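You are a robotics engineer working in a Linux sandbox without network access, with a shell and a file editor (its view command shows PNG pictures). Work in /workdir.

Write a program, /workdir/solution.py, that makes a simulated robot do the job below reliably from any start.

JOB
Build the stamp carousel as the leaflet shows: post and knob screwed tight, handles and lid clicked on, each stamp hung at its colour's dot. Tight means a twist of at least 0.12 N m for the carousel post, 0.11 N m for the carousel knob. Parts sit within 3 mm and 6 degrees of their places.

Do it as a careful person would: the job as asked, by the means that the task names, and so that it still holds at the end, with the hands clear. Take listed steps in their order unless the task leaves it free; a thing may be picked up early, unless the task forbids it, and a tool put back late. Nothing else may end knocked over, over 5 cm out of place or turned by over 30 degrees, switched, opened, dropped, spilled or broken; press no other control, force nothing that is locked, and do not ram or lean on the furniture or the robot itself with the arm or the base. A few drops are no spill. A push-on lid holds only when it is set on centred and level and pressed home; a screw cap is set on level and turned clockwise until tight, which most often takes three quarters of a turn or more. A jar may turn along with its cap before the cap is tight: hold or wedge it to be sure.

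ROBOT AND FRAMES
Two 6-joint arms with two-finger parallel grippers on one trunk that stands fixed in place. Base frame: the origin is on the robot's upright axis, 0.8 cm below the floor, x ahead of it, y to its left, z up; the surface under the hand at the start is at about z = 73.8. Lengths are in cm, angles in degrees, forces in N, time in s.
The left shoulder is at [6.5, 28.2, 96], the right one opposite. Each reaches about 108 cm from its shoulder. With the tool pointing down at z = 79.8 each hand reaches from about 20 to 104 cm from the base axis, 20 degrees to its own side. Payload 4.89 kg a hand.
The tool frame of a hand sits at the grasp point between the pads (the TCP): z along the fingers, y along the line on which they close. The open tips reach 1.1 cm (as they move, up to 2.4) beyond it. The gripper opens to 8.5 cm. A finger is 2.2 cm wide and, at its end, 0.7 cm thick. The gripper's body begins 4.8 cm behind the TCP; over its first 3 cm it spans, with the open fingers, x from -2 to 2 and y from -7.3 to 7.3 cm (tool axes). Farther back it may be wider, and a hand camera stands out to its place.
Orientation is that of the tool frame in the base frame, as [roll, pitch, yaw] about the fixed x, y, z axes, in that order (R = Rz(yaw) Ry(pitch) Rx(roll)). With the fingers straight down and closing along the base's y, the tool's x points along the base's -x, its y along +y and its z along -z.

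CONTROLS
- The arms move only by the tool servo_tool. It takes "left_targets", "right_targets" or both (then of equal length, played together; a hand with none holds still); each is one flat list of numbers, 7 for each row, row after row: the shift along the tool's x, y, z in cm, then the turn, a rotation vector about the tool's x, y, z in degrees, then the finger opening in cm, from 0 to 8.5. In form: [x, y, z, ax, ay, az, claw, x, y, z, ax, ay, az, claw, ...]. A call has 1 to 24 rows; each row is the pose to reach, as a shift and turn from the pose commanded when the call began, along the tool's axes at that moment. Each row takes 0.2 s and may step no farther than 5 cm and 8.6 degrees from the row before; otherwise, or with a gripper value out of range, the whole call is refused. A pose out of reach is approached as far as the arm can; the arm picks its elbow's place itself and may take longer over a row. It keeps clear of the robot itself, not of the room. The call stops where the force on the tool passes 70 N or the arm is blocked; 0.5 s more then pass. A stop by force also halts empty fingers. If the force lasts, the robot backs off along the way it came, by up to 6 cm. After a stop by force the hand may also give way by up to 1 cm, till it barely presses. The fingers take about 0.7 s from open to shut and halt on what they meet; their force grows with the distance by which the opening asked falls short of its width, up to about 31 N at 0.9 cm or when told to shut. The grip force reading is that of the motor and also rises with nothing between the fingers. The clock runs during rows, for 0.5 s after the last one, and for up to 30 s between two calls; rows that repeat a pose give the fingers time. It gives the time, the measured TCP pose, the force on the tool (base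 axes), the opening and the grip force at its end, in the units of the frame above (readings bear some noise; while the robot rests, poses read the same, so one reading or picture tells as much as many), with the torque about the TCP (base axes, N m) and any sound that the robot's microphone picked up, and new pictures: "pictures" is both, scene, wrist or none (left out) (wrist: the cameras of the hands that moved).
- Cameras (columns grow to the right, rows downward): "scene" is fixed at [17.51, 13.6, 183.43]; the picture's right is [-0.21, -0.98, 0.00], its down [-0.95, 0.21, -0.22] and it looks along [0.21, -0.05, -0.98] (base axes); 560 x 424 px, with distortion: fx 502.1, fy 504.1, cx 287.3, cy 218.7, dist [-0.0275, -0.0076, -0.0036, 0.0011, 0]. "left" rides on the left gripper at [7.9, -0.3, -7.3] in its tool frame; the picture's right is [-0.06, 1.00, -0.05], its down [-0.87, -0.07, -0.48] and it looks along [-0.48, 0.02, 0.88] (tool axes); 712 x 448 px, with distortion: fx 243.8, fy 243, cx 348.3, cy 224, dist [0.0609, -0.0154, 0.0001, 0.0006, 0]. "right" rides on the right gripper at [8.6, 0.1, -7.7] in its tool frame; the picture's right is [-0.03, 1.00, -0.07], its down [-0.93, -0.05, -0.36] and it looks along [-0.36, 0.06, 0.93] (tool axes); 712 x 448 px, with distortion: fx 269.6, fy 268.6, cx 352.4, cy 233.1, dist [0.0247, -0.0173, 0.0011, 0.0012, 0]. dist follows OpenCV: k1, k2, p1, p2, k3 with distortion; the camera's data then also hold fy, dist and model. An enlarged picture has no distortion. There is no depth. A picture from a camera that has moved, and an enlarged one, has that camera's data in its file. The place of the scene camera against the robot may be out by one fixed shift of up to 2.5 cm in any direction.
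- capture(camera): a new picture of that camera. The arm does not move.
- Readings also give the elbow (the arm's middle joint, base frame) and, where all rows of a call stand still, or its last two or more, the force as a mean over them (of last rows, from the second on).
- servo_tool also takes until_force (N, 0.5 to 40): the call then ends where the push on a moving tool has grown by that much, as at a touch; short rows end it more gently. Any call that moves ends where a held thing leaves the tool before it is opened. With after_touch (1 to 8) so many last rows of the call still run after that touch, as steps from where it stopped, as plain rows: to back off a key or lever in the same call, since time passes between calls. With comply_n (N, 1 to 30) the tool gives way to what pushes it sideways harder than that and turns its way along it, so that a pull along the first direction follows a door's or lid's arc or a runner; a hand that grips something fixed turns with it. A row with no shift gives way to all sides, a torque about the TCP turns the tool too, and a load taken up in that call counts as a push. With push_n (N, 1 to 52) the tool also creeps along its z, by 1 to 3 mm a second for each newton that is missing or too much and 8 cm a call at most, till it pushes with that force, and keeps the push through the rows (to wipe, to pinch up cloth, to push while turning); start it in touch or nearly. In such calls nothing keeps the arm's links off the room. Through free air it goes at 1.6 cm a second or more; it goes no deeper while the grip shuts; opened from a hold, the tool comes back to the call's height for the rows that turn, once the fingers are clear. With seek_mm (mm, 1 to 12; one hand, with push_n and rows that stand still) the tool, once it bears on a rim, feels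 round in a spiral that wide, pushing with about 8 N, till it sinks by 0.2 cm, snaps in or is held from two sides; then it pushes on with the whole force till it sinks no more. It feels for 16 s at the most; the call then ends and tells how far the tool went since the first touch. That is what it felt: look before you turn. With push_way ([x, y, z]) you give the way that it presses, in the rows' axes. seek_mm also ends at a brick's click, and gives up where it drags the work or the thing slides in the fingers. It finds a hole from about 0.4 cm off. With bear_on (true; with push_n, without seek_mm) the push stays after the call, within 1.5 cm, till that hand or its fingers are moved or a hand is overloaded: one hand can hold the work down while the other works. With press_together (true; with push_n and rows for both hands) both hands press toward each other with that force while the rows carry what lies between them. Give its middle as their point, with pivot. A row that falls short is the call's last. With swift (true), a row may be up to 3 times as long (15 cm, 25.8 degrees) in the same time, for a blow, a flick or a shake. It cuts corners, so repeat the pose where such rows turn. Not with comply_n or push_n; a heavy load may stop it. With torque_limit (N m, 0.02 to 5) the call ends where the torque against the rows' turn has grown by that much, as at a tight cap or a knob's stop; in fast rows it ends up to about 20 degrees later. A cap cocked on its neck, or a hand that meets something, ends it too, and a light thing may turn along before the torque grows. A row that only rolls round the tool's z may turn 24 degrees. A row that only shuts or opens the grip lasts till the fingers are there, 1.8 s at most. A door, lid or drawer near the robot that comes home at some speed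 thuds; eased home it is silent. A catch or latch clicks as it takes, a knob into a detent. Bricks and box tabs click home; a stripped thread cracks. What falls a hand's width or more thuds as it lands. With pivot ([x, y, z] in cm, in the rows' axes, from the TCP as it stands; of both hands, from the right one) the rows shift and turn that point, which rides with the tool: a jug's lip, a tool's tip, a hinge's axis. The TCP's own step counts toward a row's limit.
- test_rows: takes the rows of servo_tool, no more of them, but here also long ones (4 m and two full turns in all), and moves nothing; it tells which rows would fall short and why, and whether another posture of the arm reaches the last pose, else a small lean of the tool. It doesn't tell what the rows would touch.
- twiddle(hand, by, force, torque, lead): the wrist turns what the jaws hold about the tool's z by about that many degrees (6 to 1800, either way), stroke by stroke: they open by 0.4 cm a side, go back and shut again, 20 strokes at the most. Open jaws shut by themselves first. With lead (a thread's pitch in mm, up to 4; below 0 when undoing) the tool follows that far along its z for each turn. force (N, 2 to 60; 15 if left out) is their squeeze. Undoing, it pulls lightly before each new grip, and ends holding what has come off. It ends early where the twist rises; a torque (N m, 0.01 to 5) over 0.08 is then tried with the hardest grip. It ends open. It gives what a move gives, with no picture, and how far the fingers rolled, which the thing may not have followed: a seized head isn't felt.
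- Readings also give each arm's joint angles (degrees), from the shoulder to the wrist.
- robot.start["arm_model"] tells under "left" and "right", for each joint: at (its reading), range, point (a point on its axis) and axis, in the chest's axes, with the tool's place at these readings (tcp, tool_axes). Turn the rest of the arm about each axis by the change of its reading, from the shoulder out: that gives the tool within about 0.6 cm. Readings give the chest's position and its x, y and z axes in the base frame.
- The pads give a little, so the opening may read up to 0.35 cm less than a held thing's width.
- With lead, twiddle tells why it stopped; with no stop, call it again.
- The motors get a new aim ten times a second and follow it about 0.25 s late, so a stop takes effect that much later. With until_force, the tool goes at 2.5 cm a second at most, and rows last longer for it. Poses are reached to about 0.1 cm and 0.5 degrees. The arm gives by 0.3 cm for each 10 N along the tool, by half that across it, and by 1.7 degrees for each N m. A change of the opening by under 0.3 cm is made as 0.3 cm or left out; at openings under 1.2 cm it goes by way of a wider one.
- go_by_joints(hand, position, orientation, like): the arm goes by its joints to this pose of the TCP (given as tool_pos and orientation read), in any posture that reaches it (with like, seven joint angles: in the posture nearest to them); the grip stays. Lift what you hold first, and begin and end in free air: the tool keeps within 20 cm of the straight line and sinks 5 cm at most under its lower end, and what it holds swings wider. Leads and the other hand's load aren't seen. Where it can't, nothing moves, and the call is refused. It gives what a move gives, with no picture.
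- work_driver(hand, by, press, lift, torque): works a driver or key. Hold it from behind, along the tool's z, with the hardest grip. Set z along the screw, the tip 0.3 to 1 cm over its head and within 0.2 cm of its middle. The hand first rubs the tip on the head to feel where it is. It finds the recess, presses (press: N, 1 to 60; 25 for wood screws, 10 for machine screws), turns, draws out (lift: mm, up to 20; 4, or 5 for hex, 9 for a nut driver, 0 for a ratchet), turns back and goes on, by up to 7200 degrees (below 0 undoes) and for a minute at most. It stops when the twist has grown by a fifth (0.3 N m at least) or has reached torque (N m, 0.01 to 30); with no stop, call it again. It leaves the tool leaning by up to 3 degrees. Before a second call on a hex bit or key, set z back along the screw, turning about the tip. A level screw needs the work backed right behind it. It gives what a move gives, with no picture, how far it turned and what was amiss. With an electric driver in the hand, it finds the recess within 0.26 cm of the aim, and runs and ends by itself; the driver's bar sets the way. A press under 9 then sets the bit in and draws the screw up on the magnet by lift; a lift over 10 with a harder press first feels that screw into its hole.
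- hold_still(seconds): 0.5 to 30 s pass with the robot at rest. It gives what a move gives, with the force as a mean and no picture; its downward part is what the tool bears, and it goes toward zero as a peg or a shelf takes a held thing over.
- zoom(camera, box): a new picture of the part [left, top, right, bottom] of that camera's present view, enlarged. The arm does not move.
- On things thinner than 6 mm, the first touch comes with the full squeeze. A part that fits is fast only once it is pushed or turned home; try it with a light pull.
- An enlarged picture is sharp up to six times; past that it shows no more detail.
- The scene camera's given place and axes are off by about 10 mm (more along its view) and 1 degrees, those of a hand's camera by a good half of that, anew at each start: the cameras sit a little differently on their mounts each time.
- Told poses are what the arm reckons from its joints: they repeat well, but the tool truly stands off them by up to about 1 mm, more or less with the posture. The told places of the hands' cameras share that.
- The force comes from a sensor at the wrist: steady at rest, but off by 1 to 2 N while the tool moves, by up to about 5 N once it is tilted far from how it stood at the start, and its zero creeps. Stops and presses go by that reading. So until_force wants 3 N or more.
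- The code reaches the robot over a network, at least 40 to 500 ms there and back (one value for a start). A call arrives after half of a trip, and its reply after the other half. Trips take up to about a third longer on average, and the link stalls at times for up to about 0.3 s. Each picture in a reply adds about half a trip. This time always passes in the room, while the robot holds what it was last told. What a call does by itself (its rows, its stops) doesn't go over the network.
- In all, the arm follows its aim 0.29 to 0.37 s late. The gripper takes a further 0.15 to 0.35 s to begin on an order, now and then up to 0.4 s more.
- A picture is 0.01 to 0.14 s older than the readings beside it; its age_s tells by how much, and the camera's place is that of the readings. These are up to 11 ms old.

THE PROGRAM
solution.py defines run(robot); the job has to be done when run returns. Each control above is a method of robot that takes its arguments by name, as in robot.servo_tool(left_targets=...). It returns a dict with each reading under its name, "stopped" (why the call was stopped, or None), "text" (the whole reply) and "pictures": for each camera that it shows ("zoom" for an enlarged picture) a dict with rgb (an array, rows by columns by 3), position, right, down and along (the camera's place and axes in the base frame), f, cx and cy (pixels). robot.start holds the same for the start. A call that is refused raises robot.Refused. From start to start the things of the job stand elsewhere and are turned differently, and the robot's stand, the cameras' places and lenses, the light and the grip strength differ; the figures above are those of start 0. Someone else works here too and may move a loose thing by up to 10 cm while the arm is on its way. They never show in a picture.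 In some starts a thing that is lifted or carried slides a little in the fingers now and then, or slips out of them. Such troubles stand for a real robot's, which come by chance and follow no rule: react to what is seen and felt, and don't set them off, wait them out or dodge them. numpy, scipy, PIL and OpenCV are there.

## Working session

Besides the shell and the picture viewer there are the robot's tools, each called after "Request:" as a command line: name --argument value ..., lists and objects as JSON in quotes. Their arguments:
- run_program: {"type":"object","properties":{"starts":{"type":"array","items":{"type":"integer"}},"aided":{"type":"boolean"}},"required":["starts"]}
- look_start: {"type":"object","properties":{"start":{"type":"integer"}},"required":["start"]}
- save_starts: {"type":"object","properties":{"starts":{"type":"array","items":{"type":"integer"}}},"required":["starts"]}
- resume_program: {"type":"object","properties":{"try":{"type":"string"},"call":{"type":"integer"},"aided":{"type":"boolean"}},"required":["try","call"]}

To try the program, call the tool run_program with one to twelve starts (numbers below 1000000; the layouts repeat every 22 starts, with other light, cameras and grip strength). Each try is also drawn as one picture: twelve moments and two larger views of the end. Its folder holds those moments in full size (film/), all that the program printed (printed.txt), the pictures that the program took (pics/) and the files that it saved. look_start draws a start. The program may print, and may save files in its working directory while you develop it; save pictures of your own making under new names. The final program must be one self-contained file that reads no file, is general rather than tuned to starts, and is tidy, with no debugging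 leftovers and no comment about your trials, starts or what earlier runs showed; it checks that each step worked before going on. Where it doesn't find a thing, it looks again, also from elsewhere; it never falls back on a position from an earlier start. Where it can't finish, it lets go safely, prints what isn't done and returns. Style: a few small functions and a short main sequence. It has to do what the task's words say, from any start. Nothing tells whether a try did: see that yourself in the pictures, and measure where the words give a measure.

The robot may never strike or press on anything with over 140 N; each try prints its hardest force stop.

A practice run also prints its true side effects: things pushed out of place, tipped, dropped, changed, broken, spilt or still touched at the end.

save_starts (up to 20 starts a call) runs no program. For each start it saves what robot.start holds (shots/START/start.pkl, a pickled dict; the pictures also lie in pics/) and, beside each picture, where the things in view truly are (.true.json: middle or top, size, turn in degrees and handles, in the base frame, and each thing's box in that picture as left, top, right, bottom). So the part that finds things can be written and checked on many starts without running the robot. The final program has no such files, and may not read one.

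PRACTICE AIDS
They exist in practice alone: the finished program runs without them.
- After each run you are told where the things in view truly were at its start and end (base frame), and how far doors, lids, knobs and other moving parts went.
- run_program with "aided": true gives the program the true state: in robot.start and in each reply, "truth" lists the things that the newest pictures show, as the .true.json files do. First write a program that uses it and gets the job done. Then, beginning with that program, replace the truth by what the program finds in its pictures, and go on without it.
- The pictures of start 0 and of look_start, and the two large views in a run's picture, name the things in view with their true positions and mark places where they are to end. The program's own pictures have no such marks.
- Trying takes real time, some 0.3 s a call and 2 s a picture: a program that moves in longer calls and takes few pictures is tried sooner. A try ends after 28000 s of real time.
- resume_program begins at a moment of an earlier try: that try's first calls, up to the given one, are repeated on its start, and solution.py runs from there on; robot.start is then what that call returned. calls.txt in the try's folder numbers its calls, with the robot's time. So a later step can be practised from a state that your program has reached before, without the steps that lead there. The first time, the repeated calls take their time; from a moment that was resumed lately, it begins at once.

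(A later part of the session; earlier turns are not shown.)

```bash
            around = apply(base.pose, lattice(shift(-12, 0, -BASE_HEIGHT), 3, 14, 0.5))
            hand.mat_hue = np.median(np.vstack([p.sample(p.hues, around)[p.shows(around)] for p in of_base[-2:]]), 0)
            of_leaflet.append(self.shoot(hand, (-10, 10, 42), (26, 0, 10), 40))
        guesses = [base.at(logo @ turn(z=yaw) @ inv(LOGO)) for yaw in range(-9, 10, 3)]
        score, best = max(((fit(guess, of_base, None, (1, 1, 0, 0, 0, 10, 0.03), 0.7), guess) for guess in guesses), key=first)
        debug("base", score, best.size, best.pose[:3, 3], turn_of(best.pose))  #DEBUG
        if score < 0.35:
            raise Trouble("the base does not look as it should")
        base.pose, base.size, self.mat.size = best.pose, best.size, best.size
        self.mat.pose = base.place(shift(-5.67, 0, -BASE_HEIGHT))
        self.parts = [base, find_leaflet(of_leaflet, base), *[Part(name, kind, base.size) for name, kind in KIT]]
        self.survey()

    def survey(self):
        """Looks over the whole bench and finds all loose parts anew."""
        pictures = [self.shoot(hand, (x, y, 44), (ahead, 26, -1), 38)
                    for hand in sorted(self.hands, key=lambda hand: hand is not self.busy)
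                    for x, y, ahead in ((-24, 12, -12), (-4, 12, 10), (-4, 36, 10), (-24, 36, -12))]
        loose = [part for part in self.parts if part.kind.grips and not part.host]
        for part in loose:
            part.pose = None
        fit(self.mat, pictures, self.scenery(), FLAT, 1.5)
        if fit(self.base.at(self.base.pose), pictures, self.scenery(self.base), FLAT) < 0.35:
            for found in search(self.base, pictures, Scenery([self["leaflet"]], self.mat)):
                self.base.pose = found.pose
        for kind in dict.fromkeys(part.kind for part in loose):
            alike = [part for part in loose if part.kind is kind]
            for part, found in zip(alike, search(alike[0], pictures, self.scenery(), len(alike))):
                part.pose = found.pose
                debug("survey", part.name, found.score, part.centre, tilt_of(part.pose))  #DEBUG

    def find(self, part, pictures):
        """Finds a part in pictures of the place where it should be, and tells whether it is there."""
        others = [other for other in self.parts if other.kind is part.kind and other is not part
                  and other.local is not None and all(picture.shows(other.centre) for picture in pictures)]
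        scenery, guesses = self.scenery(part, *others), [part]
        if part.kind.grips:
            guesses += sorted(search(part, pictures, scenery, 1 + len(others)), key=lambda found: part.off(found.pose)[0])
        leans = [(0, 0), *circle(12, 0, 4)[:, :2]]
        score, best = max((refit(guess, pictures, scenery, leans) for guess in guesses[:2]), key=first)
        debug("find", part.name, score, best.centre, tilt_of(best.pose), "moved", part.off(best.pose), truth(best))  #DEBUG
        if score < part.kind.convincing:
            return False
        if tilt_of(best.pose) < 3:
            best.pose = about(best.centre, swing(best.pose[:3, 2], UP)) @ best.pose
            fit(best, pictures, scenery, UPRIGHT, 0.1)
        elif not part.kind.period:
            best.pose = best.pose @ turn(z=heading(best.pose[2]))
        part.pose = best.pose
        for found in guesses[1:]:
            if others and not overlap(found, part):
                others.sort(key=lambda other: other.off(found.pose)[0])
                others.pop(0).pose = found.pose
        for other in others:
            other.pose = None if overlap(other, part) else other.pose
        return True

    def locate(self, part, hand=None, point=None):
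        """Finds a part exactly: where it was, else round about there, else anywhere on the bench."""
        close = min(2 * part.kind.radius + 4, 19)
        if part.local is not None:
            if self.find(part, self.look(part, close, hand, point)):
                return
            if self.find(part.fix_on(None), self.look(part, 32)) and self.find(part, self.look(part, close)):
                return
        self.survey()
        if part.local is None or not self.find(part, self.look(part, close)):
            raise Lost(f"the {part.name} is not to be found")
E
cat > src/g_work.py <<'E'


# ---------------------------------------------------------------- moving a part

Move = namedtuple("Move", "part hand width gap grasp goal")
Load = namedtuple("Load", "part width origin")


def grasps_of(part):
    """The ways to take hold of a part as it lies: the grips, and the tool's poses on the part."""
    found = []
    for grip in part.kind.grips:
        leans = np.array([turn(y=angle) @ shift(z=1 - fingertip(grip.width * part.size)) for angle in range(0, 360, 15)])
        grasps = (shift(z=grip.height * part.size) @ np.array(grip.axes)[:, None] @ leans).reshape(-1, 4, 4)
        _, closing, pointing = (part.pose @ grasps)[:, 2, :3].T
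        found += [(grip, grasp) for grasp in grasps[(np.abs(closing) < 0.6) & (pointing < -0.4)]]
    return [grip for grip, _ in found], np.array([grasp for _, grasp in found])


def shallower(grasp, part, grip, scenery):
    """A grasp drawn back until the fingertips clear the sill, the floor and whatever the part stands on."""
    width = grip.width * part.size
    tips = np.array([(x, way * (opening / 2 + y), fingertip(opening)) for x, way, y, opening in
                     itertools.product((-1.1, 1.1), (-1, 1), (0, 0.8), (width, min(width + 1, OPEN)))])

    def drawn_back(grasp, up, depth):
        way = up @ grasp[:3, :3] * [1, 0, 1]
        return grasp @ shift(*way * max(depth + 0.18, 0) / max(way @ way, 0.1))

    grasp = drawn_back(grasp, UP, grip.sill * part.size - apply(grasp, tips)[:, 2].min())
    tips = apply(part.pose @ grasp, tips)
    return drawn_back(grasp, part.pose[2, :3], (np.maximum(scenery.floor(tips), part.skin[:, 2].min()) - tips[:, 2]).max())


def hold_cost(hand, part, grip, grasp, gap, scenery, way=()):
    """How poor a hold is for being shallow or cramped; infinite if it cannot be had."""
    width = grip.width * part.size
    x, _, z = apply(inv(grasp), grip.height * part.size * UP)
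    bite, balls = min(1.1 - abs(x), fingertip(width) - z), hand.gripper_balls(min(width + gap, OPEN))
    if bite < 0 or np.any(part.kind.tree.query(apply(grasp, balls[:, :3]) / part.size)[0] < balls[:, 3] + 0.05):
        return np.inf
    tool = part.pose @ grasp
    poses = [tool @ shift(z=-back) for back in (0, 2, 4.5)] + [shift(*offset) @ tool for offset in way]
    room = scenery.clearance(hand.balls(poses, balls)).min()
    return 2 * max(0.6 - bite, 0) + 6 * max(0.5 - room, 0) if room > 0.08 else np.inf


def plan(bench, part, goals, way=(), slant=60):
    """The best way for one hand to take a part to one of the goals, or None."""
    scenery, (grips, grasps) = bench.scenery(part), grasps_of(part)
    if not grips or not goals:
        return None
    starts, ends = part.pose @ grasps, np.array([goal.pose for goal in goals]) @ grasps[:, None]
    costs = np.array([hand.strain(starts)[:, None] + hand.strain(ends).reshape(ends.shape[:2])
                      + 0.4 * (hand is not bench.busy) for hand in bench.hands])
    costs += np.where(tilt_of(ends) < slant + 1, (tilt_of(ends) / slant) ** 2, np.inf)
    costs += norm((ends - starts[:, None])[..., :3, 0], axis=-1) / 10
    costs += np.array([[part.kind.grips.index(grip) + bench.random.uniform(0, 0.1)] for grip in grips])

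    @cache
    def picking(h, g, gap):
        grasp = shallower(grasps[g], part, grips[g], scenery)
        return grasp, hold_cost(bench.hands[h], part, grips[g], grasp, gap, scenery)

    for gap in (1.1, 0.55):
        least, best, trials = np.inf, None, 0
        for h, g, k in zip(*np.unravel_index(np.argsort(costs, None), costs.shape)):
            if costs[h, g, k] >= least or trials > (40 if best else 1200):
                break
            grasp, cost = picking(h, g, gap)
            if costs[h, g, k] + cost < least:
                grasp, trials = shallower(grasp, goals[k], grips[g], scenery), trials + 1
                cost += costs[h, g, k] + hold_cost(bench.hands[h], goals[k], grips[g], grasp, gap, scenery, way)
                if cost < least:
                    least, best = cost, Move(part, bench.hands[h], grips[g].width * part.size, gap, grasp, goals[k])
        if best:
            debug("plan", part.name, best.hand.side, least, trials, best.width, gap, best.hand.posture([part.pose @ best.grasp, best.goal.pose @ best.grasp]).round().tolist())  #DEBUG
            return best
    return None


def free_places(bench, part, attitude):
    """Goals for a part in an attitude, at the roomiest spots of the mat that both hands reach with ease."""
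    scenery, spots = bench.scenery(part), lattice(bench.mat.pose, 14, 38, 2).reshape(-1, 3)
    room = np.minimum(scenery.distance(spots, 12), scenery.inside_mat(spots) + 3) - part.kind.radius
    merit = np.minimum(room, 6) - 100 * (room < 3.5) - norm(spots[:, :2] - [55, 0], axis=1) / 6
    goals = []
    while len(goals) < 48 and merit.max() > -50:
        spot = spots[merit.argmax()]
        goals += [part.at(resting(part, spot, turn(z=yaw) @ attitude)) for yaw in range(0, 360, 30)]
        merit[norm(spots - spot, axis=1) < 7] = -100
    return goals


def staging(bench, part):
    """A move that puts a part down in the open, as nearly upright as can be done in one go."""
    tilt = tilt_of(part.pose)
    for rest in sorted(part.kind.rests, key=tilt_of):
        if tilt_of(rest) < tilt + 30:
            attitudes = part.alike(rest) if tilt_of(rest) > 1 else [rest]
            goals = [goal for attitude in attitudes[::1 if part.kind.period else 3] for goal in free_places(bench, part, attitude)]
            if move := plan(bench, part, goals):
                return move
    return None


def confirm(bench, hand, part, give=FLAT):
    """Makes sure, from where the hand is, that a part is still in its place, and corrects that place a little."""
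    seen = part.at(part.pose)
    score = fit(seen, [hand.photo(part.centre, 2 * part.kind.radius + 3)], bench.scenery(part), give)
    debug("confirm", part.name, score, (seen.centre - part.centre) @ hand.pose[:3, :3], seen.off(part.pose)[2])  #DEBUG
    aside, _, angle = seen.off(part.pose)
    if score < 0.7 * part.kind.convincing or aside > 0.3 or angle > 8:
        raise Trouble(f"the {part.name} has moved")
    part.pose = seen.pose


def in_hand(hand, part, picture, give):
    """Where a picture shows a held part, in the tool frame."""
    seen = part.at(part.pose)
    score = fit(seen, [picture], NOTHING, give, axes=hand.pose)
    debug("in hand", part.name, score, (seen.centre - part.centre) @ hand.pose[:3, :3], turn_of(inv(hand.pose) @ seen.pose @ inv(part.local)), truth(seen))  #DEBUG
    if score < 0.7 * part.kind.convincing:
        raise Trouble(f"the {part.name} does not lie in the fingers as it should")
    return inv(hand.pose) @ seen.pose


def pick(bench, move):
    """Takes hold of a part; gives its pose in the fingers as the camera sees it."""
    hand, part = move.hand, move.part
    hand.claw = min(move.width + move.gap, OPEN)
    bench.travel(hand, part.pose @ move.grasp @ shift(z=-4.5 - 3 * (part.kind is POST)))
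    confirm(bench, hand, part)
    hand.approach(part.pose @ move.grasp)
    confirm(bench, hand, part)
    hand.grip(0)
    debug("grip", hand.width, move.width)  #DEBUG
    if abs(hand.width - move.width) > 0.35:
        raise Trouble(f"the fingers did not close on the {part.name} as they should")
    hand.load = Load(part.fix_on(hand), hand.width, hand.pose)
    part.local = shift(*(part.local - inv(move.grasp))[:3] @ [*part.kind.centre, 1] * [1, 0, 1]) @ inv(move.grasp)
    picture = hand.photo(part.centre, 2 * part.kind.radius + 2)
    in_hand(hand, part, picture, (1, 1, 0, 0, 0, 0, 0))  #DEBUG
    return in_hand(hand, part, picture, SLIDING)


def carry(bench, move, way):
    """Picks a part up and brings it along the way, offsets from its goal, to where it is to be lowered."""
    hand, part = move.hand, move.part
    at_first = pick(bench, move)
    if part.off(move.goal.pose)[0] < 1.5 and move.goal.host:
        way = way[-1:]
    else:
        hand.trail = [shift(z=1) @ hand.trail[0], shift(z=1) @ hand.pose]
        hand.back_out()
        bench.travel(hand, shift(*way[0] + 1.5 * UP) @ move.goal.pose @ inv(part.local))
    slide = in_hand(hand, part, hand.photo(part.centre, 2 * part.kind.radius + 2), SLIDING) @ inv(at_first)
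    debug("slide", (slide @ part.local - part.local)[:3, 3], turn_of(slide))  #DEBUG
    if norm((slide @ part.local - part.local)[:3, 3]) > 0.1 or norm(turn_of(slide)) > 2:
        part.local = slide @ part.local
    if move.goal.host and move.goal.host.kind in BLOCKS.values():
        confirm(bench, hand, move.goal.host)
    for offset in way:
        hand.approach(shift(*offset) @ move.goal.pose @ inv(part.local))


def let_go(hand, gap=1.1):
    if hand.load:
        hand.load.part.fix_on(None)
    hand.load = None
    hand.grip(hand.width + gap)
    hand.trail = [hand.pose @ shift(z=-7.5)]
    hand.back_out()


def set_aside(bench, move):
    carry(bench, move, [0.6 * UP])
    move.hand.feel(shift(z=-1) @ move.hand.pose, 3.0)
    let_go(move.hand)


def recover(bench):
    """After trouble: takes the hand out of where it is, and puts back what it still holds."""
    hand = bench.busy
    hand.call("hold_still", seconds=1)
    load = hand.load
    if load and hand.width < 0.5:
        hand.load, centre = None, load.part.fix_on(None).centre
        load.part.pose = resting(load.part, np.append(centre[:2], bench.mat.pose[2, 3]), load.part.pose)
    elif load:
        hand.load = load._replace(width=hand.width)
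        hand.back_out()
        bench.travel(hand, shift(z=4) @ load.origin)
        hand.feel(shift(z=-0.3) @ load.origin)
        let_go(hand)
    elif hand.claw == 0:
        hand.grip(hand.width + 1.1)
    hand.back_out()


# ---------------------------------------------------------------- the job

Seat = namedtuple("Seat", "host pose way proud slant", defaults=[0.0, 30])
Seat.__doc__ = """A part's nominal pose on its host, the way in as offsets in the host's frame, how far the part
stands proud until it is screwed or pressed home, and how far the tool may slant while setting it on."""


def is_seated(part, seat, proud=0.0):
    aside, up, angle = part.off(seat.host.place(seat.pose))
    debug("seated?", part.name, aside, up, angle)  #DEBUG
    return aside < 0.22 and -0.25 < up < proud + 0.25 and angle < 4.5


def way_in(seat):
    return np.array(seat.way) @ seat.host.frame[:3, :3].T


def plan_seating(bench, part, seat):
    pose = seat.host.place(seat.pose)
    goals = [part.at(alike).fix_on(seat.host) for alike in part.alike(pose)]
    if part.off(pose)[0] < 1.5:
        goals = [min(goals, key=lambda goal: norm(goal.pose - part.pose))]
    return plan(bench, part, goals, way_in(seat), seat.slant)


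def insert(bench, move, seat, force):
    """Carries a part to its seat, feels it in, presses it with a force if one is given, and lets go."""
    hand, part = move.hand, move.part
    carry(bench, move, way_in(seat))
    for width in (2, 4, None):
        hand.feel(shift(z=-part.off(move.goal.pose)[1] - 0.3) @ hand.pose)
        debug("touch", part.name, (part.centre - move.goal.centre) @ hand.pose[:3, :3], part.off(move.goal.pose))  #DEBUG
        if part.off(move.goal.pose)[1] < seat.proud + 0.22:
            break
        if not width:
            raise Trouble(f"the {part.name} does not go into its place")
        hand.push(6, seek_mm=width)
    if force and "snap" not in hand.heard:
        hand.push(force)
    let_go(hand, move.gap)


def set_on(bench, part, seat, force=0):
    """Brings a part to its seat, putting it down on the way to take a new hold if need be."""
    for _ in range(5):
        bench.locate(part)
        if is_seated(part, seat, seat.proud):
            return
        if move := plan_seating(bench, part, seat):
            if move.hand is not bench.busy:
                bench.locate(part, move.hand)
                move = plan_seating(bench, part, seat) or move
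            bench.locate(seat.host, move.hand, (seat.host.centre + seat.host.place(shift(*seat.pose[:2, 3]))[:3, 3]) / 2)
            return insert(bench, move, seat, force)
        if not (move := staging(bench, part)):
            break
        set_aside(bench, move)
    raise Trouble(f"there is no way to take hold of the {part.name}")


def check(bench, part, seat):
    """Sees that a part sits in its place; from then on it counts as belonging to its host."""
    pictures = bench.look(part, min(2 * part.kind.radius + 7, 19))
    host = seat.host.at(seat.host.pose)
    found = bench.find(part.fix_on(None), pictures)
    if fit(host, pictures, bench.scenery(seat.host), UPRIGHT) > 0.7 * host.kind.convincing:
        seat.host.pose = host.pose
    if not (found and is_seated(part, seat)):
        raise Trouble(f"the {part.name} does not sit in its place")
    part.fix_on(seat.host)


def from_above(bench, point, claw, rise):
    """Brings the better placed hand, pointing straight down, so far above a point."""
    scenery = bench.scenery()
    options = [(hand, shift(*point) @ turn(z=yaw) @ DOWN) for hand in bench.hands for yaw in range(0, 360, 15)]
    hand, pose = min(options, key=lambda option: option[0].strain(option[1])[0] + 2 * (option[0] is not bench.busy)
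                     - 3 * scenery.clearance(option[0].balls([option[1]], option[0].gripper_balls(claw))[:, option[0].balls([option[1]], option[0].gripper_balls(claw))[0, :, 3] > 0.95])[0])
    hand.claw = claw
    bench.travel(hand, shift(z=rise) @ pose)
    return hand, pose


def screw_tight(bench, part, lead, torque):
    """Turns a part down on its thread, and makes sure that it resists the torque."""
    grip = part.kind.grips[0]
    width = grip.width * part.size
    hand, pose = from_above(bench, part.pose[:3, 3] + (grip.height * part.size - 1.1 + fingertip(width)) * UP,
                            width + 1.1, part.kind.radius + 2.5)
    hand.approach(pose)
    for _ in range(3):
        stopped = hand.call("twiddle", hand=hand.side, by=1100, force=20, torque=torque, lead=lead)
        debug("twiddle", stopped, hand.pose[:3, 3] - pose[:3, 3])  #DEBUG
        if stopped:
            break
    let_go(hand, 0)
    if "rose to the torque" not in str(stopped):
        raise Trouble(f"the {part.name} did not come tight")


def press_home(bench, part):
    """Presses on the top of a part with the shut fingers, harder and harder until it clicks."""
    if not any("snap" in hand.heard for hand in bench.hands):
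        top = np.append(part.centre[:2], part.skin[:, 2].max() + fingertip(0))
        hand, pose = from_above(bench, top, 0, 2)
        confirm(bench, hand, part)
        hand.feel(shift(z=-0.5) @ pose)
        for force in (14, 22, 32, 42, 50):
            if "snap" not in hand.heard:
                hand.push(force)
        hand.back_out()
    for hand in bench.hands:
        hand.heard = ""


def put_on(bench, name, host, *seating):
    seat = Seat(bench[host], *seating)
    set_on(bench, bench[name], seat)
    check(bench, bench[name], seat)


def screw_on(bench, name, host, *seating, lead, torque):
    seat = Seat(bench[host], *seating)
    set_on(bench, bench[name], seat)
    screw_tight(bench, bench[name], lead, torque)
    check(bench, bench[name], seat)


def click_on(bench, name, host, *seating):
    seat = Seat(bench[host], *seating)
    set_on(bench, bench[name], seat, force=13)
    press_home(bench, bench[name])
    check(bench, bench[name], seat)


def stand_level(bench, block):
    """Sees that a block stands level and firm, with room about it for its handle to be pressed on."""
    for _ in range(4):
        bench.locate(block)
        scenery = bench.scenery(block)
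        edge, room = scenery.inside_mat(block.centre), scenery.distance(block.centre + np.outer([2, 5, 8], UP), 4).min()
        if tilt_of(block.pose) < 3 and (edge > 1.5 or edge < -2.4) and room > 2.5:
            return
        if not (move := staging(bench, block)):
            break
        set_aside(bench, move)
    raise Trouble(f"the {block.name} block cannot be stood level")


def next_handle(bench, seat):
    """Puts first among the handles one that can be taken, if possible straight to the seat."""
    handles = [part for part in bench.parts if part.kind is HANDLE and part.local is not None]
    handles.sort(key=lambda handle: handle.off(seat.host.pose)[0] + tilt_of(handle.pose) / 6)
    tests = (lambda handle: is_seated(handle, seat, seat.proud) or plan_seating(bench, handle, seat),
             lambda handle: staging(bench, handle))
    chosen = next((handle for test in tests for handle in handles if test(handle)), bench["handle"])
    chosen.pose, bench["handle"].pose = bench["handle"].pose, chosen.pose


def make_stamp(bench, block):
    seat = Seat(block, ON_BLOCK, [1.3 * UP], 0.15, 50)
    stand_level(bench, block)
    next_handle(bench, seat)
    click_on(bench, "handle", block.name, *seat[1:])
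    bench.parts.remove(bench["handle"])
    block.kind = STAMPS[block.name]


def hang_stamp(bench, colour):
    stamp = bench[colour]
    if stamp.kind is BLOCKS[colour]:
        make_stamp(bench, stamp)
    try:
        put_on(bench, colour, "disc", DOTS[colour] @ IN_SLOT, apply(DOTS[colour], [(4.5, 0, 0.6), (0, 0, 0.6)]))
    except Lost:
        if stamp.local is None:
            stamp.kind = BLOCKS[colour]
            bench.parts.append(Part("handle", HANDLE, stamp.size))
        raise


def persist(bench, step, tries=7):
    """Does a step, trying again after trouble; tells whether it got done."""
    for _ in range(tries):
        try:
            step(bench)
            return True
        except Trouble as trouble:
            print("Trouble:", trouble)
            debug("TROUBLE", trouble)  #DEBUG
        for _ in range(3):
            with suppress(Trouble):
                recover(bench)
                break
    return False


STEPS = {
    "finding the parts": Bench.get_ready,
    "post": lambda bench: screw_on(bench, "post", "base", STUD, [2 * UP], 0.5, 45, lead=1.2, torque=0.19),
    "bearing": lambda bench: put_on(bench, "bearing", "base", STUD @ shift(z=6.35), [5.3 * UP]),
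    "disc": lambda bench: put_on(bench, "disc", "base", STUD @ shift(z=7.27) @ turn(z=-90), [4.4 * UP]),
    "collar": lambda bench: put_on(bench, "collar", "disc", shift(z=1.83), [2.6 * UP]),
    "knob": lambda bench: screw_on(bench, "knob", "disc", shift(z=2.8), [1.7 * UP], 0.55, lead=1.0, torque=0.17),
    **{colour + " stamp": partial(hang_stamp, colour=colour)
       for colour in ("green", "red", "blue", "orange", "purple", "yellow")},
    "ink pad": lambda bench: put_on(bench, "pad", "base", FRAME, [UP]),
    "lid": lambda bench: click_on(bench, "lid", "pad", shift(z=1.1), [1.3 * UP], 0.2),
}


def run(robot):
    bench, undone = Bench(robot), list(STEPS)
    while undone and persist(bench, STEPS[undone[0]]):
        debug("DONE", undone[0])  #DEBUG
        undone.pop(0)
    persist(bench, lambda bench: bench.travel(bench.busy, bench.busy.parking))
    print("Not done: " + ", ".join(undone) if undone else "The carousel is built.")
E
PYTHONPATH=tmp python3 - <<'E'
from sub import *
A='src/a_geometry.py';K='src/c_kit.py';V='src/d_vision.py'
sub(A,"from functools import cached_property","from contextlib import suppress\nfrom functools import cache, cached_property, partial")
sub(A,'''did not work out."""
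''','''did not work out."""


class Lost(Trouble):
    """A part was looked for everywhere in vain."""
''')
sub(K,"BASE_HEIGHT, MAT_HEIGHT = 1.35, 0.55","IN_SLOT = shift(5.36, 0, -4.38) @ turn(z=90)\nTABLE, BASE_HEIGHT, MAT_HEIGHT = 73.8, 1.35, 0.55")
sub(K,"\n\nclass Part:",'''KIT = [("disc", DISC), ("lid", LID), ("pad", PAD), *BLOCKS.items(), ("bearing", BEARING), ("knob", KNOB),
       *[("handle", HANDLE)] * 6, ("post", POST), ("collar", COLLAR)]


class Part:''')
sub(V,"def find_base(picture, height):","def find_base(picture, middle):"); sub(V,"shift(65, 10, height)","shift(*middle)")
sub(V,"(1, 1, 0, 0, 0, 10, 0)\n","(1, 1, 0, 0, 0, 10, 0)\nSLIDING = (1, 0.05, 1, 0.2, 10, 0.2, 0)\n")
G='src/g_work.py'
s=open(G).read().replace("in_hand(hand,","in_hand(bench, hand,").replace("NOTHING","bench.scenery(part)"); open(G,'w').write(s)
sub('src/f_bench.py','''part not in without
                        and part.host not in self.hands], self.mat)''','''part not in without], self.mat)''')
sub('src/f_bench.py','''        scenery, balls = self.scenery(), hand.gripper_balls(max(hand.width, hand.claw))''','''        scenery, balls = self.scenery(hand.load and hand.load.part), hand.gripper_balls(max(hand.width, hand.claw))''')
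between(G,'def from_above','def screw_tight','''def from_above(bench, point, claw, rise):
    """Brings the better placed hand, pointing straight down, so far above a point; gives it and its pose there."""
    scenery = bench.scenery()

    def cost(hand, pose):
        balls = hand.gripper_balls(claw)
        room = scenery.clearance(hand.balls([pose], balls[balls[:, 3] >= 1]))
        return hand.strain(pose)[0] + 2 * (hand is not bench.busy) - 3 * room[0]

    poses = [shift(*point) @ yaw @ DOWN for yaw in ALL_ROUND]
    hand, pose = min(itertools.product(bench.hands, poses), key=lambda option: cost(*option))
    hand.claw = claw
    bench.travel(hand, shift(z=rise) @ pose)
    return hand, pose


''')
E
cat > tmp/debug_tail.py <<'E'

import time as _time, traceback as _tb
_S = dict(call=0, t=0, truth={}, t0=_time.time(), pics=0)
def _fmt(a):
    if isinstance(a, (float, np.floating)): return '%.2f' % a
    if isinstance(a, (np.ndarray, tuple)): return '[' + ' '.join(_fmt(x) for x in a) + ']'
    return str(a).replace('.0,', ',')
def debug(*a):
    with open('log.txt', 'a') as f: f.write('%d %ds ' % (_S['call'], _S['t']) + ' '.join(_fmt(x) for x in a) + '\n')
def truth(part):
    T = [t for t in _S['truth'] if part.name in t['name'].split()]
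    if not T: return ''
    c = apply(part.frame, [0, 0, 1.17]) if part.name in DOTS else part.centre
    t = min(T, key=lambda t: norm(c - t['centre']))
    return 'ERR' + _fmt(c - t['centre']) + ' t%d' % t['tilt']
_run = run
def run(robot):
    def wrap(name):
        f = getattr(robot, name)
        def g(**k):
            _S['call'] += 1; r = f(**k); _S['t'] = r.get('time', _S['t']); _S['pics'] += name == 'zoom'
            if r.get('truth'): _S['truth'] = r['truth']
            if r.get('heard') or (r.get('stopped') and 'as was asked' not in r['stopped']): debug('!!', r.get('heard'), str(r.get('stopped'))[:110], k.get('push_n', ''), [v for q, v in r.items() if 'went since' in q or 'rolled' in q])
            return r
        setattr(robot, name, g)
    for n in ('servo_tool', 'zoom', 'twiddle', 'hold_still'): wrap(n)
    _S['truth'] = robot.start.get('truth', [])
    try: _run(robot)
    except Exception: debug(_tb.format_exc()); raise
    finally: debug('END real %d s cpu %d s pics %d' % (_time.time() - _S['t0'], _time.process_time(), _S['pics']))
E
cat > build.sh <<'E'
#!/bin/bash
# build.sh [final]: src/*.py -> solution.py (with log.txt debugging unless final)
cd /workdir
if [ "$1" = final ]; then cat src/*.py | grep -v '#DEBUG' > solution.py; else cat src/*.py tmp/debug_tail.py > solution.py; fi
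python3 -c "exec(open('solution.py').read())" && wc -l solution.py
E
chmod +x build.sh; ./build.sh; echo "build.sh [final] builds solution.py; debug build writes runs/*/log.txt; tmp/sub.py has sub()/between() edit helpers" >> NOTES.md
```

```text
1496 solution.py
```

Request:
run_program --starts '[5,3]' --aided true

```text
start 5: the program ran to its end; ended at 354 s after 134 calls; force stops 0; side effects: none; picture: runs/018_start5/film.png
truly, at the start (base frame, cm): brass bearing middle [47.2, 29.3, 74.5], turned 74.0 degrees; slotted disc middle [59.4, 47.9, 75.0], turned -134.0 degrees; grey collar middle [51.7, 11.8, 74.5], turned -33.0 degrees; red stamp block middle [49.7, -6.7, 75.2], turned -9.0 degrees; orange stamp block middle [42.5, -1.7, 75.2], turned -133.0 degrees; yellow stamp block middle [53.8, -31.2, 74.7], turned 89.0 degrees; green stamp block middle [53.5, -15.8, 75.2], turned -119.0 degrees; blue stamp block middle [43.1, -10.0, 75.2], turned 84.0 degrees; purple stamp block middle [41.4, -26.9, 75.2], turned -177.0 degrees; small ink pad middle [58.3, 36.1, 74.9], turned -97.0 degrees; carousel post middle [65.8, 29.3, 79.6], turned 40.0 degrees; carousel knob middle [47.5, 8.4, 75.4], turned -133.0 degrees; stamp handle middle [73.2, -6.1, 74.9], turned -3.0 degrees; stamp handle middle [67.3, -14.9, 75.1], turned 1.0 degrees; stamp handle middle [79.3, -21.0, 74.5], turned 34.0 degrees; stamp handle middle [64.4, -8.7, 75.1], turned 29.0 degrees
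truly, at the end (base frame, cm): brass bearing middle [47.2, 29.3, 74.5], turned 74.0 degrees; slotted disc middle [59.4, 47.9, 75.0], turned -134.0 degrees; grey collar middle [51.7, 11.8, 74.5], turned -33.0 degrees; red stamp block middle [49.7, -6.7, 75.2], turned -9.0 degrees; orange stamp block middle [42.5, -1.7, 75.2], turned -133.0 degrees; yellow stamp block middle [53.8, -31.2, 74.7], turned 89.0 degrees; green stamp block middle [53.5, -15.8, 75.2], turned -119.0 degrees; blue stamp block middle [43.1, -10.0, 75.2], turned 84.0 degrees; purple stamp block middle [41.4, -26.9, 75.2], turned -177.0 degrees; small ink pad middle [58.3, 36.1, 74.9], turned -97.0 degrees; carousel post middle [65.8, 29.3, 79.6], turned 40.0 degrees; carousel knob middle [47.5, 8.4, 75.4], turned -133.0 degrees; stamp handle middle [73.2, -6.1, 74.9], turned -3.0 degrees; stamp handle middle [67.3, -14.9, 75.1], turned 1.0 degrees; stamp handle middle [79.3, -21.0, 74.5], turned 34.0 degrees; stamp handle middle [64.4, -8.7, 75.1], turned 29.0 degrees
Trouble: there is no way to take hold of the post
Trouble: there is no way to take hold of the post
Trouble: there is no way to take hold of the post
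Trouble: there is no way to take hold of the post
Trouble: there is no way to take hold of the post
Trouble: there is no way to take hold of the post
Trouble: there is no way to take hold of the post
Not done: post, bearing, disc, collar, knob, green stamp, red stamp, blue stamp, orange stamp, purple stamp, yellow stamp, ink pad, lid

start 3: the program ran to its end; ended at 349 s after 135 calls; force stops 0; side effects: none; picture: runs/018_start3/film.png
truly, at the start (base frame, cm): brass bearing middle [80.3, 28.8, 73.7], turned 51.0 degrees; slotted disc middle [98.0, 45.7, 74.1], turned -74.0 degrees; grey collar middle [94.2, 34.9, 73.6], turned 170.0 degrees; red stamp block middle [76.8, -22.1, 74.4], turned -94.0 degrees; orange stamp block middle [71.0, -0.9, 74.4], turned -90.0 degrees; yellow stamp block middle [69.2, -7.4, 74.4], turned 121.0 degrees; green stamp block middle [69.7, -20.1, 74.4], turned 88.0 degrees; blue stamp block middle [66.0, -15.6, 74.4], turned 170.0 degrees; purple stamp block middle [64.7, 3.3, 74.4], turned -57.0 degrees; small ink pad middle [70.6, 33.3, 74.1], turned 79.0 degrees; carousel post middle [91.7, 26.0, 78.8], turned 128.0 degrees; carousel knob middle [72.4, 8.7, 74.6], turned -85.0 degrees; stamp handle middle [92.7, -6.4, 74.2], turned 92.0 degrees; stamp handle middle [105.4, -15.2, 73.6], turned -171.0 degrees; stamp handle middle [95.1, -31.2, 73.6], turned -143.0 degrees; stamp handle middle [86.9, -5.9, 74.2], turned -43.0 degrees
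truly, at the end (base frame, cm): brass bearing middle [80.3, 28.8, 73.7], turned 51.0 degrees; slotted disc middle [98.0, 45.7, 74.1], turned -74.0 degrees; grey collar middle [94.2, 34.9, 73.6], turned 170.0 degrees; red stamp block middle [76.8, -22.1, 74.4], turned -94.0 degrees; orange stamp block middle [71.0, -0.9, 74.4], turned -90.0 degrees; yellow stamp block middle [69.2, -7.4, 74.4], turned 121.0 degrees; green stamp block middle [69.7, -20.1, 74.4], turned 88.0 degrees; blue stamp block middle [66.0, -15.6, 74.4], turned 170.0 degrees; purple stamp block middle [64.7, 3.3, 74.4], turned -57.0 degrees; small ink pad middle [70.6, 33.3, 74.1], turned 79.0 degrees; carousel post middle [91.7, 26.0, 78.8], turned 128.0 degrees; carousel knob middle [72.4, 8.7, 74.6], turned -85.0 degrees; stamp handle middle [92.7, -6.4, 74.2], turned 92.0 degrees; stamp handle middle [105.4, -15.2, 73.6], turned -171.0 degrees; stamp handle middle [95.1, -31.2, 73.6], turned -143.0 degrees; stamp handle middle [86.9, -5.9, 74.2], turned -43.0 degrees
Trouble: there is no way to take hold of the post
Trouble: there is no way to take hold of the post
Trouble: there is no way to take hold of the post
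Trouble: there is no way to take hold of the post
Trouble: there is no way to take hold of the post
Trouble: there is no way to take hold of the post
Trouble: there is no way to take hold of the post
Not done: post, bearing, disc, collar, knob, green stamp, red stamp, blue stamp, orange stamp, purple stamp, yellow stamp, ink pad, lid
```

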